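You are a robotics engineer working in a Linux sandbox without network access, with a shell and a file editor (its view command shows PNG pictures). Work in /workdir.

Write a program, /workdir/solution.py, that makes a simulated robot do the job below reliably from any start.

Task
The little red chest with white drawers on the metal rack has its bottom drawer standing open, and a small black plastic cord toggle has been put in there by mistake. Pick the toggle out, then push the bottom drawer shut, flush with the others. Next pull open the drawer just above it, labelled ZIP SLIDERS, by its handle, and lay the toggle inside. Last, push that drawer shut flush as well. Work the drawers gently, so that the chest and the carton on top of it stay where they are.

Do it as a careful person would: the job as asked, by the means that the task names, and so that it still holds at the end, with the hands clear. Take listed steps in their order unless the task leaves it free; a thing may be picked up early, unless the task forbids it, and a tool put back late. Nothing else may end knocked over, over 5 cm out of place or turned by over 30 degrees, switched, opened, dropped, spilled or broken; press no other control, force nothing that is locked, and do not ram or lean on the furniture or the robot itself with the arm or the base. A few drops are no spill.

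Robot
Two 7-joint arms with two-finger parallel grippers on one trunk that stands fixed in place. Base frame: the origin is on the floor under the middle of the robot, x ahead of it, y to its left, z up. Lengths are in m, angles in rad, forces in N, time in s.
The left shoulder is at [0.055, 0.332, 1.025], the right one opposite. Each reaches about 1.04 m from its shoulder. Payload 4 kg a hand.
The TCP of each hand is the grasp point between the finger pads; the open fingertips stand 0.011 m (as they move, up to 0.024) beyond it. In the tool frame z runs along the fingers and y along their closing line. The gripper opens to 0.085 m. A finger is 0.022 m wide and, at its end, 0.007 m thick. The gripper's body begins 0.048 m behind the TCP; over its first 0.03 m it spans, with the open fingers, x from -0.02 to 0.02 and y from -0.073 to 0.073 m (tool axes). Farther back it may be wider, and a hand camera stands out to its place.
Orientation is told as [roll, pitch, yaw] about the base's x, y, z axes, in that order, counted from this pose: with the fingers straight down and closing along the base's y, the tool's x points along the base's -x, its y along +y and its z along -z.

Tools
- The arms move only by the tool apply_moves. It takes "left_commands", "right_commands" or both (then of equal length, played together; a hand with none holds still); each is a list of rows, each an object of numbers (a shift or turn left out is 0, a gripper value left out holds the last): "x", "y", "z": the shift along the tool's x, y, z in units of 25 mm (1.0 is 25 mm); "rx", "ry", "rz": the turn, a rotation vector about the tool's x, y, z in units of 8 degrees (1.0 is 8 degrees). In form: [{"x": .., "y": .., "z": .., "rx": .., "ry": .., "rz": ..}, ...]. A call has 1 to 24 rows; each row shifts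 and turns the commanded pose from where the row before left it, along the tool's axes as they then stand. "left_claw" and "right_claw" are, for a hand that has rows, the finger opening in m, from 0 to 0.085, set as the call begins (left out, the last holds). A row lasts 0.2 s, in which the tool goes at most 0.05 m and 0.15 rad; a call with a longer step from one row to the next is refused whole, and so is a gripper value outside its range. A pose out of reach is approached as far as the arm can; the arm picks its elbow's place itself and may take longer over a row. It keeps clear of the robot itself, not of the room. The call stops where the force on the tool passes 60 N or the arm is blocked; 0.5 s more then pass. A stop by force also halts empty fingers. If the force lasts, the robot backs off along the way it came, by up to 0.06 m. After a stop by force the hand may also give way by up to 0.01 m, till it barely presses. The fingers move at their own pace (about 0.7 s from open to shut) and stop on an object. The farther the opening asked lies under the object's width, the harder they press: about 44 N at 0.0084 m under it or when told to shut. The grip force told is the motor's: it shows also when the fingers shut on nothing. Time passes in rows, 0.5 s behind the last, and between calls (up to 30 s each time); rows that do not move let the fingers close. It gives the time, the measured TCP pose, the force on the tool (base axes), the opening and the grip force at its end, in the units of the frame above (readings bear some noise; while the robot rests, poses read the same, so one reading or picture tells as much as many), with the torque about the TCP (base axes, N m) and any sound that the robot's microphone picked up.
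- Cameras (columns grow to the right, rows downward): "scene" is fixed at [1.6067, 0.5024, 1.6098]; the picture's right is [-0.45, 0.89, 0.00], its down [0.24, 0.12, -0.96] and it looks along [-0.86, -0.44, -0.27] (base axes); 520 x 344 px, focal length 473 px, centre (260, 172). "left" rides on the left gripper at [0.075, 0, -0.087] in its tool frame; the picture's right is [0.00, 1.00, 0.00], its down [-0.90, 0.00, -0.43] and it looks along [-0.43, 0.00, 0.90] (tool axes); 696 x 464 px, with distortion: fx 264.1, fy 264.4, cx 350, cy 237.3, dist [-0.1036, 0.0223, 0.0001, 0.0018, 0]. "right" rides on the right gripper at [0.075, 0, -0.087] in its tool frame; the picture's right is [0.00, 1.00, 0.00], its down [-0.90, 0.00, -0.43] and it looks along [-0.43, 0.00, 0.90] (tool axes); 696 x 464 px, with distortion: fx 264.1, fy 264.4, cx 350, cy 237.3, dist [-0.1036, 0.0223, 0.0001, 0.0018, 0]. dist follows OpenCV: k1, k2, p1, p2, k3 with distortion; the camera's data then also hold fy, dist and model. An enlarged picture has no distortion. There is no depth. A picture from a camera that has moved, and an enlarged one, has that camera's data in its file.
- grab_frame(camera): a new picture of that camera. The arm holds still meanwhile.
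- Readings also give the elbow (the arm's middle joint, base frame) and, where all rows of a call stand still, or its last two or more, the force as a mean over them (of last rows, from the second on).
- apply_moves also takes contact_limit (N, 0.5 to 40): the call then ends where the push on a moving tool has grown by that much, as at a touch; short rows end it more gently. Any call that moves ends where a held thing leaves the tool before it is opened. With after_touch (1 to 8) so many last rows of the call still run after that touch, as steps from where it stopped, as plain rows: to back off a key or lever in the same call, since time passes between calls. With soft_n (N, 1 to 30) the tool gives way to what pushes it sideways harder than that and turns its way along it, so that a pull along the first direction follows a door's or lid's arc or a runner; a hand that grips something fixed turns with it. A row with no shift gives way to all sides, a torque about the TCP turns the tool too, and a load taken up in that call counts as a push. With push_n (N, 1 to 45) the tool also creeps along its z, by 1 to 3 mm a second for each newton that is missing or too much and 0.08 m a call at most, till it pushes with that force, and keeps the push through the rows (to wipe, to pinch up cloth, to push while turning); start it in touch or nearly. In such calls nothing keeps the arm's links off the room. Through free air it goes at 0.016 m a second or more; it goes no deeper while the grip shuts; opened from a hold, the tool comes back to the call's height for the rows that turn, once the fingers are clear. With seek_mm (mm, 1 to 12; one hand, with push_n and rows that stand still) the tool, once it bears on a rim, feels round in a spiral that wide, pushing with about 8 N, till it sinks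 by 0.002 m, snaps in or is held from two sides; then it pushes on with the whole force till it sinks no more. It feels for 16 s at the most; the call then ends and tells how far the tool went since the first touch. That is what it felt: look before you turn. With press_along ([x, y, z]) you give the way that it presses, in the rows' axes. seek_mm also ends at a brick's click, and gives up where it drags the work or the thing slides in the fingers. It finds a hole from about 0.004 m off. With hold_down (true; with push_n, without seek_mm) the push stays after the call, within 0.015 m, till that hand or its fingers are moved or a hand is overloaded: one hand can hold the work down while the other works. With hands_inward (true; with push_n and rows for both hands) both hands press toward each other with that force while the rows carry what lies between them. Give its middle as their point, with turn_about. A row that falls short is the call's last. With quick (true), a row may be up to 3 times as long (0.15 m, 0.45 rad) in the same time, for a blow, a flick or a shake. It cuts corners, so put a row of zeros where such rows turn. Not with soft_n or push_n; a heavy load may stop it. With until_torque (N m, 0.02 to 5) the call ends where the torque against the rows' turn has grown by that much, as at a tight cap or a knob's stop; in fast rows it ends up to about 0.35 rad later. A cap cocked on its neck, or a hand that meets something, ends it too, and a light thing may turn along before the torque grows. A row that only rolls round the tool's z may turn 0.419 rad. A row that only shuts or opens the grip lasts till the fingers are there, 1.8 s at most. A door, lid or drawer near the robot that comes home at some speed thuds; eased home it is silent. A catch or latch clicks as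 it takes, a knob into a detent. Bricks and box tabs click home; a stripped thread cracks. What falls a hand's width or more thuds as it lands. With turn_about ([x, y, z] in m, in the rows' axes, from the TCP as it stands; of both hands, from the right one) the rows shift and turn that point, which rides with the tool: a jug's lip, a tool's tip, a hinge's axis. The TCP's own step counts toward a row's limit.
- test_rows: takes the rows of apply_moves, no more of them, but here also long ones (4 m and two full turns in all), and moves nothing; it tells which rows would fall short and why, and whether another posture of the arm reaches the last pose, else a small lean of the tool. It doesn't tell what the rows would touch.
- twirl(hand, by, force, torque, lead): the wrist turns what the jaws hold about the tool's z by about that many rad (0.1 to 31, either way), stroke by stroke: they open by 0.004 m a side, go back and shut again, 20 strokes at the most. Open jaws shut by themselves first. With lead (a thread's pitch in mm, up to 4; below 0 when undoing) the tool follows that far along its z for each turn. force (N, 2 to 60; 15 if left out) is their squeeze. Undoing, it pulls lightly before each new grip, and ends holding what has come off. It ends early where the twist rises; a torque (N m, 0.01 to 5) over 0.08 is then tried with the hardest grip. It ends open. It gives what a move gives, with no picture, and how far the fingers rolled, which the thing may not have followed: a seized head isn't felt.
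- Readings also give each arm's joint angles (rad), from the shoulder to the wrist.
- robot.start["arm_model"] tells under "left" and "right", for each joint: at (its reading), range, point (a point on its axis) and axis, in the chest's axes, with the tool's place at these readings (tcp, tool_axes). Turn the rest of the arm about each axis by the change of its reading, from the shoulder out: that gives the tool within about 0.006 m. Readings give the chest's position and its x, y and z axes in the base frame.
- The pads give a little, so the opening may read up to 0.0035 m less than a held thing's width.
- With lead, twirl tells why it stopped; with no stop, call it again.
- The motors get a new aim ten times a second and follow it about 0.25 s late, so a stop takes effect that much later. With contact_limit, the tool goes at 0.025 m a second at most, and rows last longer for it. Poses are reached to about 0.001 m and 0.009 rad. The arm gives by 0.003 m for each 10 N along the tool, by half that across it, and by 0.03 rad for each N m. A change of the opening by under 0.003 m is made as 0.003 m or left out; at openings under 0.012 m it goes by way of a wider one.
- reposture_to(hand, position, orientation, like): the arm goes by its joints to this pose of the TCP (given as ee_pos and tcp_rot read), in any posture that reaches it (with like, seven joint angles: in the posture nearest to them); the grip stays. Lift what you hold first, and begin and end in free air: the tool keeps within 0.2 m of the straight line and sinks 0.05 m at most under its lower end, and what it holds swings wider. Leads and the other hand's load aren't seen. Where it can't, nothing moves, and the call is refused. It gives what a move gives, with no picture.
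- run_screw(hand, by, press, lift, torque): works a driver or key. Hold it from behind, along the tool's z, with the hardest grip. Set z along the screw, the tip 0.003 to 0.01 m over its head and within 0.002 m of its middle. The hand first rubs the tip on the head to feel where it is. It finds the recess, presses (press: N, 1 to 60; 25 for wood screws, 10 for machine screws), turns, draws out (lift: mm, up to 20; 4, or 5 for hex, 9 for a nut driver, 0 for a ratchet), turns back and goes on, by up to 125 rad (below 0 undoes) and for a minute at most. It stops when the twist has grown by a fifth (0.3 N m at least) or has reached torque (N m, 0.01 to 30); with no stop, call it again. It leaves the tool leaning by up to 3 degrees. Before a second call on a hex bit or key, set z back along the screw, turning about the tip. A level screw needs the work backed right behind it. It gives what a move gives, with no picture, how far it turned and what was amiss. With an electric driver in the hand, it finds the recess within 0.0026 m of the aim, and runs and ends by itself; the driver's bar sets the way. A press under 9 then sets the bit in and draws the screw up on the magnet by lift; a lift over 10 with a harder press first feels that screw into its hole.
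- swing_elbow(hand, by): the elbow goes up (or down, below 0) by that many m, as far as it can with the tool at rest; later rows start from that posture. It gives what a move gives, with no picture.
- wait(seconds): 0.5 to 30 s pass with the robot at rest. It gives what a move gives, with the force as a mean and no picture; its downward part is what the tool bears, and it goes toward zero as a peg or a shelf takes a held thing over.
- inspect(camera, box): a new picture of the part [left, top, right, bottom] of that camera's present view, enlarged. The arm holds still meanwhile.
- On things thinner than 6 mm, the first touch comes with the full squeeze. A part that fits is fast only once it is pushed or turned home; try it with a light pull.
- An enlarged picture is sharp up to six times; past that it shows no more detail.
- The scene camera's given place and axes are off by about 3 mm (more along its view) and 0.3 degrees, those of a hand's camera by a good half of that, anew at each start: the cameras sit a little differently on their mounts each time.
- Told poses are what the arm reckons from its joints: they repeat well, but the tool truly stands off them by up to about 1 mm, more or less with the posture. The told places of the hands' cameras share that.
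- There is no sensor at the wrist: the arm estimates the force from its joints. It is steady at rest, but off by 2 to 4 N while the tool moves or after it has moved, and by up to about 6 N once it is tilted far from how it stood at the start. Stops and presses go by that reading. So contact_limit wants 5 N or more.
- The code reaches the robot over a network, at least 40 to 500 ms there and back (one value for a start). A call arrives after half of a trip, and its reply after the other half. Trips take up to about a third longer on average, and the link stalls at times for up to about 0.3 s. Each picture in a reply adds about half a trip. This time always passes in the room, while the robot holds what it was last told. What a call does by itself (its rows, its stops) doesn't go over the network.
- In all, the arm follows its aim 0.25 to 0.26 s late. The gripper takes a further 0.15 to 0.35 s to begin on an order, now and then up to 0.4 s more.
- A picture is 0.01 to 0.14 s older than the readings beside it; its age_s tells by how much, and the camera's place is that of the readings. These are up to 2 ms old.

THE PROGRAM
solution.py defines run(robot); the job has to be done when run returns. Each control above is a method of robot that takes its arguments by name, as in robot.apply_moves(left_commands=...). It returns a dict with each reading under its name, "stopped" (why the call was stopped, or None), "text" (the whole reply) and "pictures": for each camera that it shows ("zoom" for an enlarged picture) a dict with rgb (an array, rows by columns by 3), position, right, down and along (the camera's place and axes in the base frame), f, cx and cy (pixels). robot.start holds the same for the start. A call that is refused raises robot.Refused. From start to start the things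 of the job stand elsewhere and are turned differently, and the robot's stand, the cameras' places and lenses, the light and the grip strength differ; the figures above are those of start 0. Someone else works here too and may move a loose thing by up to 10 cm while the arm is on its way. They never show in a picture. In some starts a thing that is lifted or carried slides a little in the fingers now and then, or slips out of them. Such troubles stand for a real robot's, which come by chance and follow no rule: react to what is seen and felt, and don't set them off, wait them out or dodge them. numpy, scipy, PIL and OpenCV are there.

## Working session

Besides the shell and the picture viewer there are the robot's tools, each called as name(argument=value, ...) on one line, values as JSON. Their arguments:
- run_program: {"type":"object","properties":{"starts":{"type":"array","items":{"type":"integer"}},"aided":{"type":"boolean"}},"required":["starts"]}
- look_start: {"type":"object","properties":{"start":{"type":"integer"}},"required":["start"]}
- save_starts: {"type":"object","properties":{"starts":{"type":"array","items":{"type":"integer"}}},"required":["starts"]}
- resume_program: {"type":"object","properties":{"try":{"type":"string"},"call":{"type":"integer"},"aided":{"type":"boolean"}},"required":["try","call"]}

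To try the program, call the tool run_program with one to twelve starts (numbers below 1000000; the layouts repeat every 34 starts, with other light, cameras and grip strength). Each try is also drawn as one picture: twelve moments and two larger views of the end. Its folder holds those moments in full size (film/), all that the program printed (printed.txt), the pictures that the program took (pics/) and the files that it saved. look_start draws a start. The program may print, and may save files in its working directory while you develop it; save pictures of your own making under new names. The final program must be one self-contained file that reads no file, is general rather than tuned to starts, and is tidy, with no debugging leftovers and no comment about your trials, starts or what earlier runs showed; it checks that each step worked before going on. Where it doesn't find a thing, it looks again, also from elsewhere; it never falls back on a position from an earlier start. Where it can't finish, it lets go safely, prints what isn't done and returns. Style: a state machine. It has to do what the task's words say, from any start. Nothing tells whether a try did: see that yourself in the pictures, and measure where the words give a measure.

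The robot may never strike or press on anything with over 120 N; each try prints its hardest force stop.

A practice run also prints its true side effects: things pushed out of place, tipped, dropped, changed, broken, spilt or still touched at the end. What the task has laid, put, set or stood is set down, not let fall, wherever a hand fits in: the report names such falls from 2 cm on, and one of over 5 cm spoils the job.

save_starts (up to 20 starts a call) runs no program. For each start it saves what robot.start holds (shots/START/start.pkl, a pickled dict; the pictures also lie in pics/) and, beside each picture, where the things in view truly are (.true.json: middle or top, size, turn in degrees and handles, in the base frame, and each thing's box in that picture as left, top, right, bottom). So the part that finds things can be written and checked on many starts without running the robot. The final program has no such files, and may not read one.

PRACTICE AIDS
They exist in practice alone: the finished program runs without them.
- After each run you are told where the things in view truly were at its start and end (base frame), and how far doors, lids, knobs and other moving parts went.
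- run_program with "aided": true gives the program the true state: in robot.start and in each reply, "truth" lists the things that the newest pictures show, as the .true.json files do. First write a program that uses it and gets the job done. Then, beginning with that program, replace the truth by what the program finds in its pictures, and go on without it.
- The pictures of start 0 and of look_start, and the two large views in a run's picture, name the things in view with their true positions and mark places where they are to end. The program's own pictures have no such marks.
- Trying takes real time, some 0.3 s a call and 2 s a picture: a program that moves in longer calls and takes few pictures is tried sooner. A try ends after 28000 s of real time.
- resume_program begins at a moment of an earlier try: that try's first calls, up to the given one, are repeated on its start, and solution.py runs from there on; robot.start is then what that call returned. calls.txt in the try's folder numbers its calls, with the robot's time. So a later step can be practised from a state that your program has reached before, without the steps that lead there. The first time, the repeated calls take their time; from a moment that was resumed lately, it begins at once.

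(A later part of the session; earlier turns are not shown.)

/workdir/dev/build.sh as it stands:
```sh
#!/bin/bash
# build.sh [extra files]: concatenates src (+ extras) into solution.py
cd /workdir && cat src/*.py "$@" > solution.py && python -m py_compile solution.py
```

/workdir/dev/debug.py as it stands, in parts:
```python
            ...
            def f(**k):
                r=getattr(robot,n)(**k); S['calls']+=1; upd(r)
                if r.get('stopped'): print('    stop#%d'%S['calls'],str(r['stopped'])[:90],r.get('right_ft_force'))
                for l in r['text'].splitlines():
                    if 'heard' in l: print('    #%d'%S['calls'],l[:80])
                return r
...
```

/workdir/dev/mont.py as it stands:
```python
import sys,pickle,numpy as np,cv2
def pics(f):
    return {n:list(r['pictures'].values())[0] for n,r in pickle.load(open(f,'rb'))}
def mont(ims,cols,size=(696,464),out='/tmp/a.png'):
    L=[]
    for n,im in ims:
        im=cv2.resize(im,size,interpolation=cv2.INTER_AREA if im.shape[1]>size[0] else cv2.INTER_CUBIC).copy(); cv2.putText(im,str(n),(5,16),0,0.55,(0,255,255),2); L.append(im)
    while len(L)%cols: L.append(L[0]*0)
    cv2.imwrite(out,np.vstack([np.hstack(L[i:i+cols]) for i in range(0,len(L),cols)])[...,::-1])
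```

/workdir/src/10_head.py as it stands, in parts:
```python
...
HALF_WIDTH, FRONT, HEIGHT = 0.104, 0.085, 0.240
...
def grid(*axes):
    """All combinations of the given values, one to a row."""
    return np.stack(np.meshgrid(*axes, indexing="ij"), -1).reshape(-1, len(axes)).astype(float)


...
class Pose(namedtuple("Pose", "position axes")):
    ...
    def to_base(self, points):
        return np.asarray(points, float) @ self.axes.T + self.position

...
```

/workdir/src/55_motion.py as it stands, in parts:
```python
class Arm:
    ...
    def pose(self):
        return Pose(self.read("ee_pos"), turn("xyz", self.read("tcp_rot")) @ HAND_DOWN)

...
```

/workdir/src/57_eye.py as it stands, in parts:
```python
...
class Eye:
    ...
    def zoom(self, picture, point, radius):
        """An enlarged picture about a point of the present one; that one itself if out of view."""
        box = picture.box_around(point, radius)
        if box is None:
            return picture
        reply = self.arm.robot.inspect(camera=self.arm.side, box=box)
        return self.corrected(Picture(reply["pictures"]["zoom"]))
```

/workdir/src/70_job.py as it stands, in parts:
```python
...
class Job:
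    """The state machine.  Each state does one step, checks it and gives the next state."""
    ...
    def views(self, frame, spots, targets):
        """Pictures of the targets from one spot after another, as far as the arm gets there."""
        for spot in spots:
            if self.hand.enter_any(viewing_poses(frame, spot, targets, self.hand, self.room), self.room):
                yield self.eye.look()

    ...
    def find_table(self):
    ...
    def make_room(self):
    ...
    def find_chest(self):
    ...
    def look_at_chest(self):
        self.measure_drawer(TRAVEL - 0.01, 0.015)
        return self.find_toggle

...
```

run_program(starts=[4,20], aided=true)

```text
start 4: the program ran to its end; ended at 210 s after 121 calls; force stops 0; side effects: none; picture: runs/012_start4/film.png
truly, at the start (base frame, m): cord toggle middle [0.433, -0.366, 1.099], turned -5.0 degrees; zip teeth drawer middle [0.461, -0.404, 1.102], slid to 0.12 (shut 0.0, open 0.128); zip sliders drawer middle [0.461, -0.524, 1.16], slid to 0.0 (shut 0.0, open 0.128); pattern block middle [0.26, -0.595, 1.19], turned -180.0 degrees; zip pullers drawer middle [0.461, -0.524, 1.276], slid to 0.0 (shut 0.0, open 0.128); zip ends drawer middle [0.461, -0.524, 1.218], slid to 0.0 (shut 0.0, open 0.128); sealed carton middle [0.451, -0.53, 1.37], turned -180.0 degrees; little chest middle [0.461, -0.53, 1.2], turned -180.0 degrees; cut bundle middle [0.08, -0.505, 1.125], turned -95.0 degrees; cut bundle middle [0.08, -0.505, 1.095], turned -90.0 degrees; bag of cords middle [0.461, -0.558, 1.61], turned -180.0 degrees
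truly, at the end (base frame, m): zip teeth drawer middle [0.461, -0.52, 1.102], slid to 0.0019 (shut 0.0, open 0.128); zip sliders drawer middle [0.461, -0.41, 1.16], slid to 0.1122 (shut 0.0, open 0.128); red chest top [0.461, -0.412, 1.151], turned -180.0 degrees; zip pullers drawer middle [0.461, -0.522, 1.276], slid to 0.0 (shut 0.0, open 0.128); zip ends drawer middle [0.461, -0.522, 1.218], slid to 0.0 (shut 0.0, open 0.128); little chest middle [0.461, -0.528, 1.2], turned -180.0 degrees; sealed carton middle [0.452, -0.529, 1.37], turned -180.0 degrees
truly, parts that move: zip teeth drawer slides from 0 (shut) to 128 (open) mm: 120 at the start, 1.9 to 120 on the way, 1.9 at the end; zip sliders drawer slides from 0 (shut) to 128 (open) mm: 0 at the start, 0 to 112.2 on the way, 112.2 at the end; zip pullers drawer slides from 0 (shut) to 128 (open) mm: 0 at the start, 0 to 0 on the way, 0 at the end; zip ends drawer slides from 0 (shut) to 128 (open) mm: 0 at the start, 0 to 0 on the way, 0 at the end
find_table #0 t=0
make_room #0 t=0
find_chest #7 t=18
  search 2.75 err [5.3, -1.2, 0.0] yaw 2.77
  chest share 0.64 err [0.1, -1.0, -0.7] yaw -0.22
look_at_chest #12 t=25
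  chest share 0.72 err [0.9, -2.3, -1.1] yaw 0.46
  out 118.9 true 0.12 
find_toggle #16 t=28
  toggle [-27.1, 167.0] 85 err [0.5, 0.5, -1.1] 0 tilt 0
take_toggle #20 t=32
  grasp tilt 10 az -5 lean 0 camz -0.2 open 0.028 firm 1 gap 10.5 [-2.5 -0.2 -2.2  1.2 -0.   1.7  1.7] eye [-1.3, 0.5, -0.5]
  toggle [-27.6, 165.0] 84 err [-0.1, -1.6, -1.1] -0 tilt 0
  shut to 12.0
lay_toggle #36 t=62
    stop#45 stopped in row 15 (right hand): the force on the tool changed by as much as was asked; the [-1.1, 0.9, 1.7]
  touch 5.3 table z 0.7500
find_toggle #48 t=90
  toggle none at [-130.0, 195.0, 6.0] true [-1.0, 1.8, 7.7]
  toggle [-1.3, 2.3] 85 err [-0.4, 0.5, -1.7] -0 tilt 0
shut_drawer #57 t=104
  shut to 0.0
  chest share 0.69 err [0.8, -1.5, -1.0] yaw 0.49
  out 120.0 true 0.12 
  chest share 0.63 err [0.7, -1.9, -1.3] yaw 0.37
  out 5.3 true 0.0055 
  chest share 0.58 err [0.0, -0.8, -1.2] yaw -0.08
  out 1.0 true 0.002 
  chest share 0.64 err [0.7, -1.8, -1.3] yaw 0.50
  out 1.7 true 0.0019 
open_drawer #91 t=144
  shut to 6.0
    short#98 4.1 0.012 [ 1.37  1.16  1.46  1.55 -2.7  -1.43 -0.09]
    short#100 6.0 0.006 [ 1.39  1.18  1.43  1.42 -2.73 -1.57 -0.07]
  chest share 0.48 err [1.0, -1.9, -0.9] yaw 0.61
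  chest share 0.45 err [0.3, -2.1, -1.2] yaw 0.45
  chest share 0.43 err [-0.1, -1.3, -1.2] yaw -0.13
  chest share 0.47 err [0.1, -1.5, -1.0] yaw 0.36
Stopped: cannot see how far the ZIP SLIDERS drawer is out. Not done: open the ZIP SLIDERS drawer; lay the toggle in it; shut the ZIP SLIDERS drawer.
cpu 13

start 20: the program ran to its end; ended at 622 s after 302 calls; force stops 0; side effects: none; picture: runs/012_start20/film.png
truly, at the start (base frame, m): cord toggle middle [0.586, -0.456, 1.099], turned 128.0 degrees; zip teeth drawer middle [0.55, -0.466, 1.102], slid to 0.12 (shut 0.0, open 0.128); zip sliders drawer middle [0.55, -0.586, 1.16], slid to 0.0 (shut 0.0, open 0.128); pattern block middle [0.31, -0.595, 1.19], turned -180.0 degrees; cut bundle middle [0.13, -0.505, 1.125], turned -95.0 degrees; cut bundle middle [0.13, -0.505, 1.095], turned -90.0 degrees; zip pullers drawer middle [0.55, -0.586, 1.276], slid to 0.0 (shut 0.0, open 0.128); zip ends drawer middle [0.55, -0.586, 1.218], slid to 0.0 (shut 0.0, open 0.128); sealed carton middle [0.54, -0.592, 1.37], turned -180.0 degrees; little chest middle [0.55, -0.592, 1.2], turned -180.0 degrees
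truly, at the end (base frame, m): cord toggle middle [0.586, -0.456, 1.099], turned 128.0 degrees; zip teeth drawer middle [0.55, -0.466, 1.102], slid to 0.12 (shut 0.0, open 0.128); zip sliders drawer middle [0.55, -0.586, 1.16], slid to 0.0 (shut 0.0, open 0.128); zip ends drawer middle [0.55, -0.586, 1.218], slid to 0.0 (shut 0.0, open 0.128); little chest middle [0.55, -0.592, 1.2], turned -180.0 degrees; zip pullers drawer middle [0.55, -0.586, 1.276], slid to 0.0 (shut 0.0, open 0.128); sealed carton middle [0.54, -0.592, 1.37], turned -180.0 degrees; pattern block middle [0.31, -0.595, 1.19], turned -180.0 degrees; label basket middle [0.55, -0.635, 0.92], turned -180.0 degrees; label box middle [0.84, -0.677, 1.175], turned -180.0 degrees; cut bundle middle [0.13, -0.505, 1.125], turned -95.0 degrees; cut bundle middle [0.13, -0.505, 1.095], turned -90.0 degrees
truly, parts that move: zip teeth drawer slides from 0 (shut) to 128 (open) mm: 120 at the start, 120 to 120 on the way, 120 at the end; zip sliders drawer slides from 0 (shut) to 128 (open) mm: 0 at the start, 0 to 0 on the way, 0 at the end; zip pullers drawer slides from 0 (shut) to 128 (open) mm: 0 at the start, 0 to 0 on the way, 0 at the end; zip ends drawer slides from 0 (shut) to 128 (open) mm: 0 at the start, 0 to 0 on the way, 0 at the end
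2 tilt 0
find_toggle #134 t=274
  toggle [36.3, 138.1] 37 err [-0.4, -0.2, -0.3] -0 tilt 0
take_toggle #144 t=293
  grasp tilt 30 az 37 lean 0 camz -0.5 open 0.038 firm 0 gap 7.4 [-2.5 -0.3 -2.2  1.3  0.1  1.3  2.4] eye [-2.4, -2.2, 2.0]
  toggle [37.8, 137.1] 25 err [1.1, -1.1, -0.3] -12 tilt 0
find_toggle #155 t=317
  toggle [36.4, 137.6] 37 err [-0.3, -0.6, -0.3] -0 tilt 0
take_toggle #165 t=336
  grasp tilt 30 az 37 lean 0 camz -0.5 open 0.038 firm 0 gap 6.9 [-2.5 -0.3 -2.3  1.3  0.1  1.3  2.4] eye [-1.7, -2.1, 1.0]
  toggle [37.6, 137.7] 25 err [0.9, -0.5, -0.3] -13 tilt 0
find_toggle #176 t=360
  toggle [36.2, 137.9] 37 err [-0.6, -0.3, -0.3] -0 tilt 0
take_toggle #186 t=379
  grasp tilt 30 az 37 lean 0 camz -0.5 open 0.038 firm 0 gap 7.2 [-2.5 -0.3 -2.3  1.3  0.1  1.3  2.4] eye [-2.2, -2.0, 1.7]
  toggle [38.1, 137.3] 26 err [1.4, -0.9, -0.3] -12 tilt 0
find_toggle #197 t=403
  toggle [36.5, 138.0] 37 err [-0.2, -0.2, -0.3] -0 tilt 0
take_toggle #207 t=423
  grasp tilt 30 az 37 lean 0 camz -0.5 open 0.038 firm 0 gap 7.3 [-2.5 -0.3 -2.3  1.3  0.1  1.3  2.4] eye [-2.2, -2.5, 1.1]
  toggle none at [36.5, 138.0, 6.0] true [36.7, 138.2, 6.3]
find_toggle #218 t=447
  toggle [36.5, 137.5] 37 err [-0.2, -0.7, -0.3] -0 tilt 0
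take_toggle #228 t=467
  grasp tilt 30 az 37 lean 0 camz -0.5 open 0.038 firm 0 gap 6.9 [-2.5 -0.3 -2.3  1.3  0.1  1.3  2.4] eye [-1.8, -2.3, 1.0]
  toggle [37.8, 137.1] 25 err [1.1, -1.2, -0.3] -13 tilt 0
find_toggle #239 t=491
  toggle [36.4, 137.7] 37 err [-0.3, -0.6, -0.3] -0 tilt 0
take_toggle #249 t=511
  grasp tilt 30 az 37 lean 0 camz -0.5 open 0.038 firm 0 gap 7.0 [-2.5 -0.3 -2.3  1.3  0.2  1.3  2.4] eye [-1.8, -2.3, 1.1]
  toggle [37.8, 137.2] 25 err [1.1, -1.0, -0.3] -12 tilt 0
find_toggle #260 t=535
  toggle [36.3, 137.7] 37 err [-0.4, -0.5, -0.3] -0 tilt 0
take_toggle #270 t=554
  grasp tilt 30 az 37 lean 0 camz -0.5 open 0.038 firm 0 gap 7.0 [-2.5 -0.3 -2.2  1.3  0.1  1.3  2.4] eye [-2.1, -2.0, 1.1]
  toggle [38.3, 137.2] 26 err [1.6, -1.0, -0.3] -12 tilt 0
find_toggle #281 t=578
  toggle [36.8, 138.2] 37 err [0.1, -0.0, -0.3] -0 tilt 0
take_toggle #291 t=597
  grasp tilt 30 az 37 lean 0 camz -0.5 open 0.038 firm 0 gap 7.5 [-2.5 -0.3 -2.3  1.3  0.1  1.3  2.4] eye [-2.2, -2.5, 0.9]
  toggle [37.8, 136.5] 26 err [1.1, -1.7, -0.3] -12 tilt 0
Stopped: no headway in the step find_toggle. Not done: take the toggle out; shut the bottom drawer; open the ZIP SLIDERS drawer; lay the toggle in it; shut the ZIP SLIDERS drawer.
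cpu 68
```

```bash
cd /workdir; ls runs/012_start20/pics | grep png | head -20 | tr '\n' ' '; echo; ls runs/012_start4/pics | grep png | tr '\n' ' '; sed -n 88,102p runs/012_start4/calls.txt; cat > dev/view.py <<'E'
import sys,cv2,numpy as np,glob
sys.path.insert(0,'/workdir/dev')
from mont import mont
def find(spec):
    r,n=spec.split(':'); f=sorted(glob.glob(f'/workdir/runs/{r}*/pics/*.png'))
    return f[int(n[1:])] if n[0]=='i' else [x for x in f if int(x.split('/')[-1].split('_')[0])==int(n)][0]
fs=[find(a) for a in sys.argv[2:]]
cols=int(sys.argv[1]); w=min(696,1500//cols)
mont([(f.split('/')[-3]+' '+f.split('/')[-1][:-4],cv2.imread(f)[...,::-1]) for f in fs],cols,(w,w*2//3))
E
python dev/view.py 2 012_start20:i10 012_start20:i11 012_start4:i-12 012_start4:i-11
```

```text
000_left.png 000_right.png 000_scene.png 012_right.png 013_zoom.png 015_right.png 016_zoom.png 017_zoom.png 021_right.png 022_zoom.png 035_right.png 036_zoom.png 049_right.png 050_zoom.png 063_right.png 064_zoom.png 076_right.png 077_zoom.png 091_right.png 092_zoom.png 
000_left.png 000_right.png 000_scene.png 014_right.png 015_zoom.png 018_right.png 019_zoom.png 020_zoom.png 023_right.png 024_zoom.png 038_right.png 039_zoom.png 071_right.png 072_zoom.png 073_zoom.png 081_right.png 082_zoom.png 083_zoom.png 092_right.png 093_zoom.png 094_zoom.png 101_right.png 102_zoom.png 103_zoom.png 110_right.png 111_zoom.png 112_zoom.png 129_right.png 130_zoom.png 134_right.png 135_zoom.png 137_right.png 138_zoom.png 147_right.png 148_zoom.png 88 144.3 s apply_moves
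89 144.3 s grab_frame
90 144.4 s inspect
91 144.8 s inspect
92 146.4 s apply_moves
93 150.3 s reposture_to
94 152.1 s reposture_to
95 165.3 s reposture_to
96 167.6 s apply_moves
97 169.4 s apply_moves
98 174.7 s apply_moves
99 177.1 s apply_moves
100 178.7 s apply_moves
101 181.1 s reposture_to
102 183.5 s reposture_to
```

View /tmp/a.png

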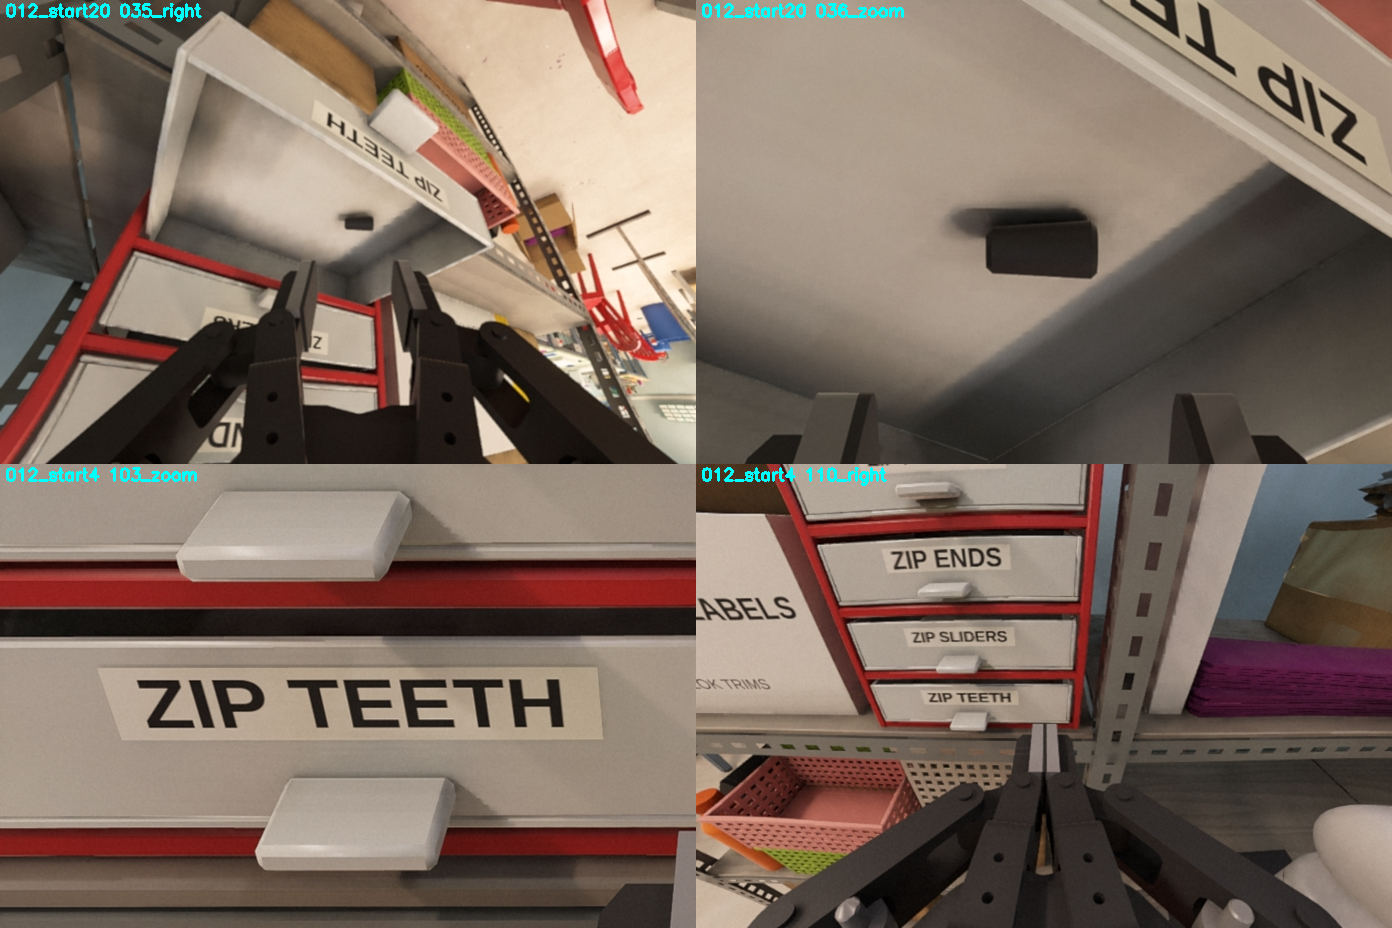

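```bash
cd /workdir; cat > dev/collect1.py <<'E'


import pickle
def run(robot):
    log=[]; S={}
    class R:
        Refused=robot.Refused; start=robot.start
        def __getattr__(s,n):
            def f(**k):
                r=getattr(robot,n)(**k)
                if r.get('pictures'):
                    d=dict(list(r['pictures'].values())[0]); d['rgb']=cv2.imencode('.png',d['rgb'])[1]
                    log.append((S['tag'],n,d,tuple(job.hand.pose),job.hand.opening,job.hand.joints))
                for t in r.get('truth') or []: S.setdefault('T',{})[t['name']]=t
                return r
            return f
    job=Job(R())
    d=dict(robot.start['pictures']['right']); d['rgb']=cv2.imencode('.png',d['rgb'])[1]
    log.append(('start','grab_frame',d,tuple(job.hand.pose),job.hand.opening,job.hand.joints))
    try:
        S['tag']='table'; job.find_table(); job.make_room()
        S['tag']='survey'; job.find_chest()
        S['tag']='measure'; job.look_at_chest()
        g=job.ground; face=FRONT+job.out
        S['tag']='top'
        for p in job.views(g,[(-0.02,face,0.2)],grid([-0.085,0.085],[FRONT,face-0.01],[0.0])):
            job.eye.zoom(p,g.to_base((0,0.145,0.04)),0.1)
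            job.eye.zoom(p,job.hand.pose.to_base((0,0,0)),0.045)
            job.eye.zoom(p,np.array(S['T']['cord toggle']['centre']),0.045)
    except Exception as e: print('ERR',repr(e))
    pickle.dump((log,S.get('T')),open('data.pkl','wb')); print([l[0][0] for l in log])
E
dev/build.sh dev/collect1.py
```

```text
(no output)
```

run_program(starts=[103,104,107,110,114,117,119,121,127,129,130,132], aided=true)

```text
start 103: the program ran to its end; ended at 36 s after 21 calls; force stops 0; side effects: none; picture: runs/013_start103/film.png
truly, at the start (base frame, m): cord toggle middle [0.617, -0.443, 1.099], turned -45.0 degrees; zip teeth drawer middle [0.598, -0.404, 1.102], slid to 0.12 (shut 0.0, open 0.128); zip sliders drawer middle [0.598, -0.524, 1.16], slid to 0.0 (shut 0.0, open 0.128); cut bundle middle [0.13, -0.505, 1.125], turned -95.0 degrees; pattern block middle [0.31, -0.595, 1.19], turned -180.0 degrees; cut bundle middle [0.13, -0.505, 1.095], turned -90.0 degrees; zip pullers drawer middle [0.598, -0.524, 1.276], slid to 0.0 (shut 0.0, open 0.128); zip ends drawer middle [0.598, -0.524, 1.218], slid to 0.0 (shut 0.0, open 0.128); sealed carton middle [0.588, -0.53, 1.37], turned -180.0 degrees; little chest middle [0.598, -0.53, 1.2], turned -180.0 degrees; bag of cords middle [0.51, -0.558, 1.61], turned -180.0 degrees
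truly, at the end (base frame, m): cord toggle middle [0.617, -0.443, 1.099], turned -45.0 degrees; zip teeth drawer middle [0.598, -0.404, 1.102], slid to 0.12 (shut 0.0, open 0.128); zip sliders drawer middle [0.598, -0.524, 1.16], slid to 0.0 (shut 0.0, open 0.128); zip ends drawer middle [0.598, -0.524, 1.218], slid to 0.0 (shut 0.0, open 0.128); little chest middle [0.598, -0.53, 1.2], turned -180.0 degrees; zip pullers drawer middle [0.598, -0.524, 1.276], slid to 0.0 (shut 0.0, open 0.128); sealed carton middle [0.588, -0.53, 1.37], turned -180.0 degrees; pattern block middle [0.31, -0.595, 1.19], turned -180.0 degrees; label box middle [0.888, -0.615, 1.175], turned 180.0 degrees
truly, parts that move: zip teeth drawer slides from 0 (shut) to 128 (open) mm: 120 at the start, 120 to 120 on the way, 120 at the end; zip sliders drawer slides from 0 (shut) to 128 (open) mm: 0 at the start, 0 to 0 on the way, 0 at the end; zip pullers drawer slides from 0 (shut) to 128 (open) mm: 0 at the start, 0 to 0 on the way, 0 at the end; zip ends drawer slides from 0 (shut) to 128 (open) mm: 0 at the start, 0 to 0 on the way, 0 at the end
['s', 's', 's', 'm', 'm', 'm', 't', 't', 't', 't']

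start 104: the program ran to its end; ended at 33 s after 23 calls; force stops 0; side effects: none; picture: runs/013_start104/film.png
truly, at the start (base frame, m): cord toggle middle [0.635, -0.476, 1.099], turned -28.0 degrees; zip teeth drawer middle [0.6, -0.451, 1.102], slid to 0.12 (shut 0.0, open 0.128); zip sliders drawer middle [0.6, -0.571, 1.16], slid to 0.0 (shut 0.0, open 0.128); cut bundle middle [0.18, -0.505, 1.125], turned -95.0 degrees; cut bundle middle [0.18, -0.505, 1.095], turned -90.0 degrees; pattern block middle [0.36, -0.595, 1.19], turned -180.0 degrees; zip pullers drawer middle [0.6, -0.571, 1.276], slid to 0.0 (shut 0.0, open 0.128); zip ends drawer middle [0.6, -0.571, 1.218], slid to 0.0 (shut 0.0, open 0.128); sealed carton middle [0.59, -0.577, 1.37], turned -180.0 degrees; little chest middle [0.6, -0.577, 1.2], turned -180.0 degrees
truly, at the end (base frame, m): cord toggle middle [0.635, -0.476, 1.099], turned -28.0 degrees; zip teeth drawer middle [0.6, -0.451, 1.102], slid to 0.12 (shut 0.0, open 0.128); zip sliders drawer middle [0.6, -0.571, 1.16], slid to 0.0 (shut 0.0, open 0.128); zip ends drawer middle [0.6, -0.571, 1.218], slid to 0.0 (shut 0.0, open 0.128); little chest middle [0.6, -0.577, 1.2], turned -180.0 degrees; zip pullers drawer middle [0.6, -0.571, 1.276], slid to 0.0 (shut 0.0, open 0.128); sealed carton middle [0.59, -0.577, 1.37], turned -180.0 degrees; pattern block middle [0.36, -0.595, 1.19], turned -180.0 degrees; label basket middle [0.6, -0.635, 0.92], turned -180.0 degrees; cut bundle middle [0.18, -0.505, 1.125], turned -95.0 degrees; cut bundle middle [0.18, -0.505, 1.095], turned -90.0 degrees; label box middle [0.89, -0.662, 1.175], turned 180.0 degrees
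truly, parts that move: zip teeth drawer slides from 0 (shut) to 128 (open) mm: 120 at the start, 120 to 120 on the way, 120 at the end; zip sliders drawer slides from 0 (shut) to 128 (open) mm: 0 at the start, 0 to 0 on the way, 0 at the end; zip pullers drawer slides from 0 (shut) to 128 (open) mm: 0 at the start, 0 to 0 on the way, 0 at the end; zip ends drawer slides from 0 (shut) to 128 (open) mm: 0 at the start, 0 to 0 on the way, 0 at the end
['s', 's', 's', 'm', 'm', 'm', 't', 't', 't', 't']

start 107: the program ran to its end; ended at 34 s after 24 calls; force stops 0; side effects: none; picture: runs/013_start107/film.png
truly, at the start (base frame, m): cord toggle middle [0.168, -0.585, 1.099], turned 9.0 degrees; zip teeth drawer middle [0.072, -0.573, 1.102], slid to 0.12 (shut 0.0, open 0.128); zip sliders drawer middle [-0.013, -0.657, 1.16], slid to 0.0 (shut 0.0, open 0.128)
truly, at the end (base frame, m): cord toggle middle [0.168, -0.585, 1.099], turned 9.0 degrees; zip teeth drawer middle [0.072, -0.573, 1.102], slid to 0.12 (shut 0.0, open 0.128); zip sliders drawer middle [-0.013, -0.657, 1.16], slid to 0.0 (shut 0.0, open 0.128); zip ends drawer middle [-0.013, -0.657, 1.218], slid to 0.0 (shut 0.0, open 0.128); little chest middle [-0.017, -0.662, 1.2], turned 135.0 degrees; zip pullers drawer middle [-0.013, -0.657, 1.276], slid to 0.0 (shut 0.0, open 0.128); sealed carton middle [-0.024, -0.655, 1.37], turned 135.0 degrees; pattern block middle [-0.202, -0.569, 1.19], turned 135.0 degrees; cut bundle middle [-0.265, -0.378, 1.125], turned -140.0 degrees; cut bundle middle [-0.265, -0.378, 1.095], turned -135.0 degrees; label basket middle [-0.06, -0.767, 0.92], turned 135.0 degrees; label box middle [0.128, -0.927, 1.175], turned 135.0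 degrees
truly, parts that move: zip teeth drawer slides from 0 (shut) to 128 (open) mm: 120 at the start, 120 to 120 on the way, 120 at the end; zip sliders drawer slides from 0 (shut) to 128 (open) mm: 0 at the start, 0 to 0 on the way, 0 at the end; zip ends drawer slides from 0 (shut) to 128 (open) mm: 0 at the start, 0 to 0 on the way, 0 at the end; zip pullers drawer slides from 0 (shut) to 128 (open) mm: 0 at the start, 0 to 0 on the way, 0 at the end
['s', 't', 's', 's', 'm', 'm', 'm', 't', 't', 't', 't']

start 110: the program ran to its end; ended at 38 s after 19 calls; force stops 0; side effects: none; picture: runs/013_start110/film.png
truly, at the start (base frame, m): cord toggle middle [0.65, -0.433, 1.099], turned -95.0 degrees; zip teeth drawer middle [0.709, -0.404, 1.102], slid to 0.12 (shut 0.0, open 0.128); zip sliders drawer middle [0.709, -0.524, 1.16], slid to 0.0 (shut 0.0, open 0.128); cut bundle middle [0.23, -0.505, 1.125], turned -95.0 degrees; cut bundle middle [0.23, -0.505, 1.095], turned -90.0 degrees; pattern block middle [0.41, -0.595, 1.19], turned -180.0 degrees
truly, at the end (base frame, m): cord toggle middle [0.65, -0.433, 1.099], turned -95.0 degrees; zip teeth drawer middle [0.709, -0.404, 1.102], slid to 0.12 (shut 0.0, open 0.128); zip sliders drawer middle [0.709, -0.524, 1.16], slid to 0.0 (shut 0.0, open 0.128); zip ends drawer middle [0.709, -0.524, 1.218], slid to 0.0 (shut 0.0, open 0.128); little chest middle [0.709, -0.53, 1.2], turned -180.0 degrees; zip pullers drawer middle [0.709, -0.524, 1.276], slid to 0.0 (shut 0.0, open 0.128); sealed carton middle [0.699, -0.53, 1.37], turned -180.0 degrees; pattern block middle [0.41, -0.595, 1.19], turned -180.0 degrees
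truly, parts that move: zip teeth drawer slides from 0 (shut) to 128 (open) mm: 120 at the start, 120 to 120 on the way, 120 at the end; zip sliders drawer slides from 0 (shut) to 128 (open) mm: 0 at the start, 0 to 0 on the way, 0 at the end; zip pullers drawer slides from 0 (shut) to 128 (open) mm: 0 at the start, 0 to 0 on the way, 0 at the end; zip ends drawer slides from 0 (shut) to 128 (open) mm: 0 at the start, 0 to 0 on the way, 0 at the end
['s', 's', 's', 'm', 'm', 'm']

start 114: the program ran to its end; ended at 34 s after 19 calls; force stops 0; side effects: none; picture: runs/013_start114/film.png
truly, at the start (base frame, m): cord toggle middle [0.492, -0.401, 1.099], turned 163.0 degrees; zip teeth drawer middle [0.548, -0.404, 1.102], slid to 0.12 (shut 0.0, open 0.128); zip sliders drawer middle [0.548, -0.524, 1.16], slid to 0.0 (shut 0.0, open 0.128); cut bundle middle [0.18, -0.505, 1.125], turned -95.0 degrees; cut bundle middle [0.18, -0.505, 1.095], turned -90.0 degrees; pattern block middle [0.36, -0.595, 1.19], turned -180.0 degrees; zip pullers drawer middle [0.548, -0.524, 1.276], slid to 0.0 (shut 0.0, open 0.128); zip ends drawer middle [0.548, -0.524, 1.218], slid to 0.0 (shut 0.0, open 0.128); sealed carton middle [0.538, -0.53, 1.37], turned -180.0 degrees; little chest middle [0.548, -0.53, 1.2], turned -180.0 degrees
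truly, at the end (base frame, m): cord toggle middle [0.492, -0.401, 1.099], turned 163.0 degrees; zip teeth drawer middle [0.548, -0.404, 1.102], slid to 0.12 (shut 0.0, open 0.128); zip sliders drawer middle [0.548, -0.524, 1.16], slid to 0.0 (shut 0.0, open 0.128); zip ends drawer middle [0.548, -0.524, 1.218], slid to 0.0 (shut 0.0, open 0.128); little chest middle [0.548, -0.53, 1.2], turned -180.0 degrees; zip pullers drawer middle [0.548, -0.524, 1.276], slid to 0.0 (shut 0.0, open 0.128); sealed carton middle [0.538, -0.53, 1.37], turned -180.0 degrees; pattern block middle [0.36, -0.595, 1.19], turned -180.0 degrees; cut bundle middle [0.18, -0.505, 1.125], turned -95.0 degrees; cut bundle middle [0.18, -0.505, 1.095], turned -90.0 degrees; label basket middle [0.6, -0.635, 0.92], turned -180.0 degrees; label box middle [0.838, -0.615, 1.175], turned 180.0 degrees
truly, parts that move: zip teeth drawer slides from 0 (shut) to 128 (open) mm: 120 at the start, 120 to 120 on the way, 120 at the end; zip sliders drawer slides from 0 (shut) to 128 (open) mm: 0 at the start, 0 to 0 on the way, 0 at the end; zip pullers drawer slides from 0 (shut) to 128 (open) mm: 0 at the start, 0 to 0 on the way, 0 at the end; zip ends drawer slides from 0 (shut) to 128 (open) mm: 0 at the start, 0 to 0 on the way, 0 at the end
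['s', 's', 's', 'm', 'm', 'm', 't', 't', 't', 't']

start 117: the program ran to its end; ended at 42 s after 25 calls; force stops 0; side effects: none; picture: runs/013_start117/film.png
truly, at the start (base frame, m): cord toggle middle [0.676, -0.479, 1.099], turned 62.0 degrees; zip teeth drawer middle [0.6, -0.491, 1.102], slid to 0.12 (shut 0.0, open 0.128); zip sliders drawer middle [0.6, -0.611, 1.16], slid to 0.0 (shut 0.0, open 0.128); cut bundle middle [0.18, -0.555, 1.125], turned -95.0 degrees; cut bundle middle [0.18, -0.555, 1.095], turned -90.0 degrees; pattern block middle [0.36, -0.645, 1.19], turned -180.0 degrees
truly, at the end (base frame, m): cord toggle middle [0.676, -0.479, 1.099], turned 62.0 degrees; zip teeth drawer middle [0.6, -0.491, 1.102], slid to 0.12 (shut 0.0, open 0.128); zip sliders drawer middle [0.6, -0.611, 1.16], slid to 0.0 (shut 0.0, open 0.128); zip ends drawer middle [0.6, -0.611, 1.218], slid to 0.0 (shut 0.0, open 0.128); little chest middle [0.6, -0.617, 1.2], turned -180.0 degrees; zip pullers drawer middle [0.6, -0.611, 1.276], slid to 0.0 (shut 0.0, open 0.128); sealed carton middle [0.59, -0.617, 1.37], turned -180.0 degrees; pattern block middle [0.36, -0.645, 1.19], turned -180.0 degrees; label basket middle [0.6, -0.685, 0.92], turned -180.0 degrees; cut bundle middle [0.18, -0.555, 1.125], turned -95.0 degrees; cut bundle middle [0.18, -0.555, 1.095], turned -90.0 degrees; label box middle [0.89, -0.702, 1.175], turned -180.0 degrees
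truly, parts that move: zip teeth drawer slides from 0 (shut) to 128 (open) mm: 120 at the start, 120 to 120 on the way, 120 at the end; zip sliders drawer slides from 0 (shut) to 128 (open) mm: 0 at the start, 0 to 0 on the way, 0 at the end; zip ends drawer slides from 0 (shut) to 128 (open) mm: 0 at the start, 0 to 0 on the way, 0 at the end; zip pullers drawer slides from 0 (shut) to 128 (open) mm: 0 at the start, 0 to 0 on the way, 0 at the end
['s', 's', 's', 'm', 'm', 'm', 't', 't', 't', 't']

start 119: the program ran to its end; ended at 23 s after 19 calls; force stops 0; side effects: none; picture: runs/013_start119/film.png
truly, at the start (base frame, m): cord toggle middle [0.092, -0.615, 1.099], turned -67.0 degrees; zip teeth drawer middle [0.109, -0.669, 1.102], slid to 0.12 (shut 0.0, open 0.128); zip sliders drawer middle [0.024, -0.754, 1.16], slid to 0.0 (shut 0.0, open 0.128); zip pullers drawer middle [0.024, -0.754, 1.276], slid to 0.0 (shut 0.0, open 0.128); zip ends drawer middle [0.024, -0.754, 1.218], slid to 0.0 (shut 0.0, open 0.128); little chest middle [0.02, -0.758, 1.2], turned 135.0 degrees; sealed carton middle [0.013, -0.751, 1.37], turned 135.0 degrees; pattern block middle [-0.166, -0.605, 1.19], turned 135.0 degrees; bag of cords middle [0.001, -0.72, 1.61], turned 135.0 degrees; label box middle [0.165, -1.023, 1.175], turned 135.0 degrees
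truly, at the end (base frame, m): cord toggle middle [0.092, -0.615, 1.099], turned -67.0 degrees; zip teeth drawer middle [0.109, -0.669, 1.102], slid to 0.12 (shut 0.0, open 0.128); zip sliders drawer middle [0.024, -0.754, 1.16], slid to 0.0 (shut 0.0, open 0.128); zip ends drawer middle [0.024, -0.754, 1.218], slid to 0.0 (shut 0.0, open 0.128); little chest middle [0.02, -0.758, 1.2], turned 135.0 degrees; zip pullers drawer middle [0.024, -0.754, 1.276], slid to 0.0 (shut 0.0, open 0.128); sealed carton middle [0.013, -0.751, 1.37], turned 135.0 degrees; pattern block middle [-0.166, -0.605, 1.19], turned 135.0 degrees; cut bundle middle [-0.23, -0.414, 1.125], turned -140.0 degrees; cut bundle middle [-0.23, -0.414, 1.095], turned -135.0 degrees; label box middle [0.165, -1.023, 1.175], turned 135.0 degrees
truly, parts that move: zip teeth drawer slides from 0 (shut) to 128 (open) mm: 120 at the start, 120 to 120 on the way, 120 at the end; zip sliders drawer slides from 0 (shut) to 128 (open) mm: 0 at the start, 0 to 0 on the way, 0 at the end; zip pullers drawer slides from 0 (shut) to 128 (open) mm: 0 at the start, 0 to 0 on the way, 0 at the end; zip ends drawer slides from 0 (shut) to 128 (open) mm: 0 at the start, 0 to 0 on the way, 0 at the end
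['s', 's', 's', 'm', 'm', 'm', 't', 't', 't', 't']

start 121: the program ran to its end; ended at 35 s after 23 calls; force stops 0; side effects: none; picture: runs/013_start121/film.png
truly, at the start (base frame, m): zip teeth drawer middle [0.115, -0.615, 1.102], slid to 0.12 (shut 0.0, open 0.128); zip sliders drawer middle [0.03, -0.7, 1.16], slid to 0.0 (shut 0.0, open 0.128)
truly, at the end (base frame, m): cord toggle middle [0.216, -0.618, 1.099], turned 44.0 degrees; zip teeth drawer middle [0.115, -0.615, 1.102], slid to 0.12 (shut 0.0, open 0.128); zip sliders drawer middle [0.03, -0.7, 1.16], slid to 0.0 (shut 0.0, open 0.128); zip ends drawer middle [0.03, -0.7, 1.218], slid to 0.0 (shut 0.0, open 0.128); little chest middle [0.025, -0.704, 1.2], turned 135.0 degrees; zip pullers drawer middle [0.03, -0.7, 1.276], slid to 0.0 (shut 0.0, open 0.128); sealed carton middle [0.018, -0.697, 1.37], turned 135.0 degrees; pattern block middle [-0.166, -0.605, 1.19], turned 135.0 degrees; cut bundle middle [-0.23, -0.414, 1.125], turned -140.0 degrees; cut bundle middle [-0.23, -0.414, 1.095], turned -135.0 degrees; label box middle [0.17, -0.969, 1.175], turned 135.0 degrees
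truly, parts that move: zip teeth drawer slides from 0 (shut) to 128 (open) mm: 120 at the start, 120 to 120 on the way, 120 at the end; zip sliders drawer slides from 0 (shut) to 128 (open) mm: 0 at the start, 0 to 0 on the way, 0 at the end; zip ends drawer slides from 0 (shut) to 128 (open) mm: 0 at the start, 0 to 0 on the way, 0 at the end; zip pullers drawer slides from 0 (shut) to 128 (open) mm: 0 at the start, 0 to 0 on the way, 0 at the end
['s', 's', 's', 'm', 'm', 'm', 't', 't', 't', 't']

start 127: the program ran to its end; ended at 36 s after 21 calls; force stops 0; side effects: none; picture: runs/013_start127/film.png
truly, at the start (base frame, m): cord toggle middle [0.521, -0.343, 1.099], turned -62.0 degrees; zip teeth drawer middle [0.588, -0.404, 1.102], slid to 0.12 (shut 0.0, open 0.128); zip sliders drawer middle [0.588, -0.524, 1.16], slid to 0.0 (shut 0.0, open 0.128); pattern block middle [0.31, -0.595, 1.19], turned -180.0 degrees; cut bundle middle [0.13, -0.505, 1.125], turned -95.0 degrees; cut bundle middle [0.13, -0.505, 1.095], turned -90.0 degrees; zip pullers drawer middle [0.588, -0.524, 1.276], slid to 0.0 (shut 0.0, open 0.128); zip ends drawer middle [0.588, -0.524, 1.218], slid to 0.0 (shut 0.0, open 0.128); sealed carton middle [0.578, -0.53, 1.37], turned -180.0 degrees; little chest middle [0.588, -0.53, 1.2], turned -180.0 degrees; bag of cords middle [0.51, -0.558, 1.61], turned -180.0 degrees
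truly, at the end (base frame, m): cord toggle middle [0.521, -0.343, 1.099], turned -62.0 degrees; zip teeth drawer middle [0.588, -0.404, 1.102], slid to 0.12 (shut 0.0, open 0.128); zip sliders drawer middle [0.588, -0.524, 1.16], slid to 0.0 (shut 0.0, open 0.128); zip ends drawer middle [0.588, -0.524, 1.218], slid to 0.0 (shut 0.0, open 0.128); little chest middle [0.588, -0.53, 1.2], turned -180.0 degrees; zip pullers drawer middle [0.588, -0.524, 1.276], slid to 0.0 (shut 0.0, open 0.128); sealed carton middle [0.578, -0.53, 1.37], turned -180.0 degrees; pattern block middle [0.31, -0.595, 1.19], turned -180.0 degrees; label box middle [0.878, -0.615, 1.175], turned 180.0 degrees
truly, parts that move: zip teeth drawer slides from 0 (shut) to 128 (open) mm: 120 at the start, 120 to 120 on the way, 120 at the end; zip sliders drawer slides from 0 (shut) to 128 (open) mm: 0 at the start, 0 to 0 on the way, 0 at the end; zip pullers drawer slides from 0 (shut) to 128 (open) mm: 0 at the start, 0 to 0 on the way, 0 at the end; zip ends drawer slides from 0 (shut) to 128 (open) mm: 0 at the start, 0 to 0 on the way, 0 at the end
['s', 's', 's', 'm', 'm', 'm', 't', 't', 't', 't']

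start 129: the program ran to its end; ended at 36 s after 19 calls; force stops 0; side effects: none; picture: runs/013_start129/film.png
truly, at the start (base frame, m): zip teeth drawer middle [0.612, -0.404, 1.102], slid to 0.12 (shut 0.0, open 0.128); zip sliders drawer middle [0.612, -0.524, 1.16], slid to 0.0 (shut 0.0, open 0.128); pattern block middle [0.31, -0.595, 1.19], turned -180.0 degrees; cut bundle middle [0.13, -0.505, 1.125], turned -95.0 degrees; cut bundle middle [0.13, -0.505, 1.095], turned -90.0 degrees; zip pullers drawer middle [0.612, -0.524, 1.276], slid to 0.0 (shut 0.0, open 0.128); zip ends drawer middle [0.612, -0.524, 1.218], slid to 0.0 (shut 0.0, open 0.128); sealed carton middle [0.602, -0.53, 1.37], turned -180.0 degrees; little chest middle [0.612, -0.53, 1.2], turned -180.0 degrees; bag of cords middle [0.51, -0.558, 1.61], turned -180.0 degrees
truly, at the end (base frame, m): cord toggle middle [0.541, -0.377, 1.099], turned 127.0 degrees; zip teeth drawer middle [0.612, -0.404, 1.102], slid to 0.12 (shut 0.0, open 0.128); zip sliders drawer middle [0.612, -0.524, 1.16], slid to 0.0 (shut 0.0, open 0.128); zip ends drawer middle [0.612, -0.524, 1.218], slid to 0.0 (shut 0.0, open 0.128); little chest middle [0.612, -0.53, 1.2], turned -180.0 degrees; zip pullers drawer middle [0.612, -0.524, 1.276], slid to 0.0 (shut 0.0, open 0.128); sealed carton middle [0.602, -0.53, 1.37], turned -180.0 degrees; pattern block middle [0.31, -0.595, 1.19], turned -180.0 degrees; label basket middle [0.55, -0.635, 0.92], turned -180.0 degrees; label box middle [0.902, -0.615, 1.175], turned 180.0 degrees
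truly, parts that move: zip teeth drawer slides from 0 (shut) to 128 (open) mm: 120 at the start, 120 to 120 on the way, 120 at the end; zip sliders drawer slides from 0 (shut) to 128 (open) mm: 0 at the start, 0 to 0 on the way, 0 at the end; zip pullers drawer slides from 0 (shut) to 128 (open) mm: 0 at the start, 0 to 0 on the way, 0 at the end; zip ends drawer slides from 0 (shut) to 128 (open) mm: 0 at the start, 0 to 0 on the way, 0 at the end
['s', 's', 's', 'm', 'm', 'm', 't', 't', 't', 't']

start 130: the program ran to its end; ended at 35 s after 21 calls; force stops 0; side effects: none; picture: runs/013_start130/film.png
truly, at the start (base frame, m): zip teeth drawer middle [0.6, -0.527, 1.102], slid to 0.12 (shut 0.0, open 0.128); zip sliders drawer middle [0.6, -0.647, 1.16], slid to 0.0 (shut 0.0, open 0.128); cut bundle middle [0.18, -0.555, 1.125], turned -95.0 degrees; cut bundle middle [0.18, -0.555, 1.095], turned -90.0 degrees; pattern block middle [0.36, -0.645, 1.19], turned -180.0 degrees
truly, at the end (base frame, m): cord toggle middle [0.6, -0.565, 1.099], turned 117.0 degrees; zip teeth drawer middle [0.6, -0.527, 1.102], slid to 0.12 (shut 0.0, open 0.128); zip sliders drawer middle [0.6, -0.647, 1.16], slid to 0.0 (shut 0.0, open 0.128); zip ends drawer middle [0.6, -0.647, 1.218], slid to 0.0 (shut 0.0, open 0.128); little chest middle [0.6, -0.653, 1.2], turned -180.0 degrees; zip pullers drawer middle [0.6, -0.647, 1.276], slid to 0.0 (shut 0.0, open 0.128); sealed carton middle [0.59, -0.653, 1.37], turned -180.0 degrees; pattern block middle [0.36, -0.645, 1.19], turned -180.0 degrees; label box middle [0.89, -0.738, 1.175], turned 180.0 degrees
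truly, parts that move: zip teeth drawer slides from 0 (shut) to 128 (open) mm: 120 at the start, 120 to 120 on the way, 120 at the end; zip sliders drawer slides from 0 (shut) to 128 (open) mm: 0 at the start, 0 to 0 on the way, 0 at the end; zip ends drawer slides from 0 (shut) to 128 (open) mm: 0 at the start, 0 to 0 on the way, 0 at the end; zip pullers drawer slides from 0 (shut) to 128 (open) mm: 0 at the start, 0 to 0 on the way, 0 at the end
['s', 's', 's', 'm', 'm', 'm', 't', 't', 't', 't']

start 132: the program ran to its end; ended at 26 s after 19 calls; force stops 0; side effects: none; picture: runs/013_start132/film.png
truly, at the start (base frame, m): cord toggle middle [0.597, -0.51, 1.099], turned -147.0 degrees; zip teeth drawer middle [0.55, -0.482, 1.102], slid to 0.12 (shut 0.0, open 0.128); zip sliders drawer middle [0.55, -0.602, 1.16], slid to 0.0 (shut 0.0, open 0.128); pattern block middle [0.31, -0.595, 1.19], turned -180.0 degrees; cut bundle middle [0.13, -0.505, 1.125], turned -95.0 degrees; cut bundle middle [0.13, -0.505, 1.095], turned -90.0 degrees; zip pullers drawer middle [0.55, -0.602, 1.276], slid to 0.0 (shut 0.0, open 0.128); zip ends drawer middle [0.55, -0.602, 1.218], slid to 0.0 (shut 0.0, open 0.128); sealed carton middle [0.54, -0.608, 1.37], turned -180.0 degrees; little chest middle [0.55, -0.608, 1.2], turned -180.0 degrees; bag of cords middle [0.511, -0.558, 1.61], turned -180.0 degrees
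truly, at the end (base frame, m): cord toggle middle [0.597, -0.51, 1.099], turned -147.0 degrees; zip teeth drawer middle [0.55, -0.482, 1.102], slid to 0.12 (shut 0.0, open 0.128); zip sliders drawer middle [0.55, -0.602, 1.16], slid to 0.0 (shut 0.0, open 0.128); zip ends drawer middle [0.55, -0.602, 1.218], slid to 0.0 (shut 0.0, open 0.128); little chest middle [0.55, -0.608, 1.2], turned -180.0 degrees; zip pullers drawer middle [0.55, -0.602, 1.276], slid to 0.0 (shut 0.0, open 0.128); sealed carton middle [0.54, -0.608, 1.37], turned -180.0 degrees; pattern block middle [0.31, -0.595, 1.19], turned -180.0 degrees; label basket middle [0.55, -0.635, 0.92], turned -180.0 degrees; cut bundle middle [0.13, -0.505, 1.125], turned -95.0 degrees; cut bundle middle [0.13, -0.505, 1.095], turned -90.0 degrees; label box middle [0.84, -0.693, 1.175], turned -180.0 degrees; bag of cords middle [0.511, -0.558, 1.61], turned -180.0 degrees
truly, parts that move: zip teeth drawer slides from 0 (shut) to 128 (open) mm: 120 at the start, 120 to 120 on the way, 120 at the end; zip sliders drawer slides from 0 (shut) to 128 (open) mm: 0 at the start, 0 to 0 on the way, 0 at the end; zip pullers drawer slides from 0 (shut) to 128 (open) mm: 0 at the start, 0 to 0 on the way, 0 at the end; zip ends drawer slides from 0 (shut) to 128 (open) mm: 0 at the start, 0 to 0 on the way, 0 at the end
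['s', 's', 's', 'm', 'm', 'm', 't', 't', 't', 't']
```

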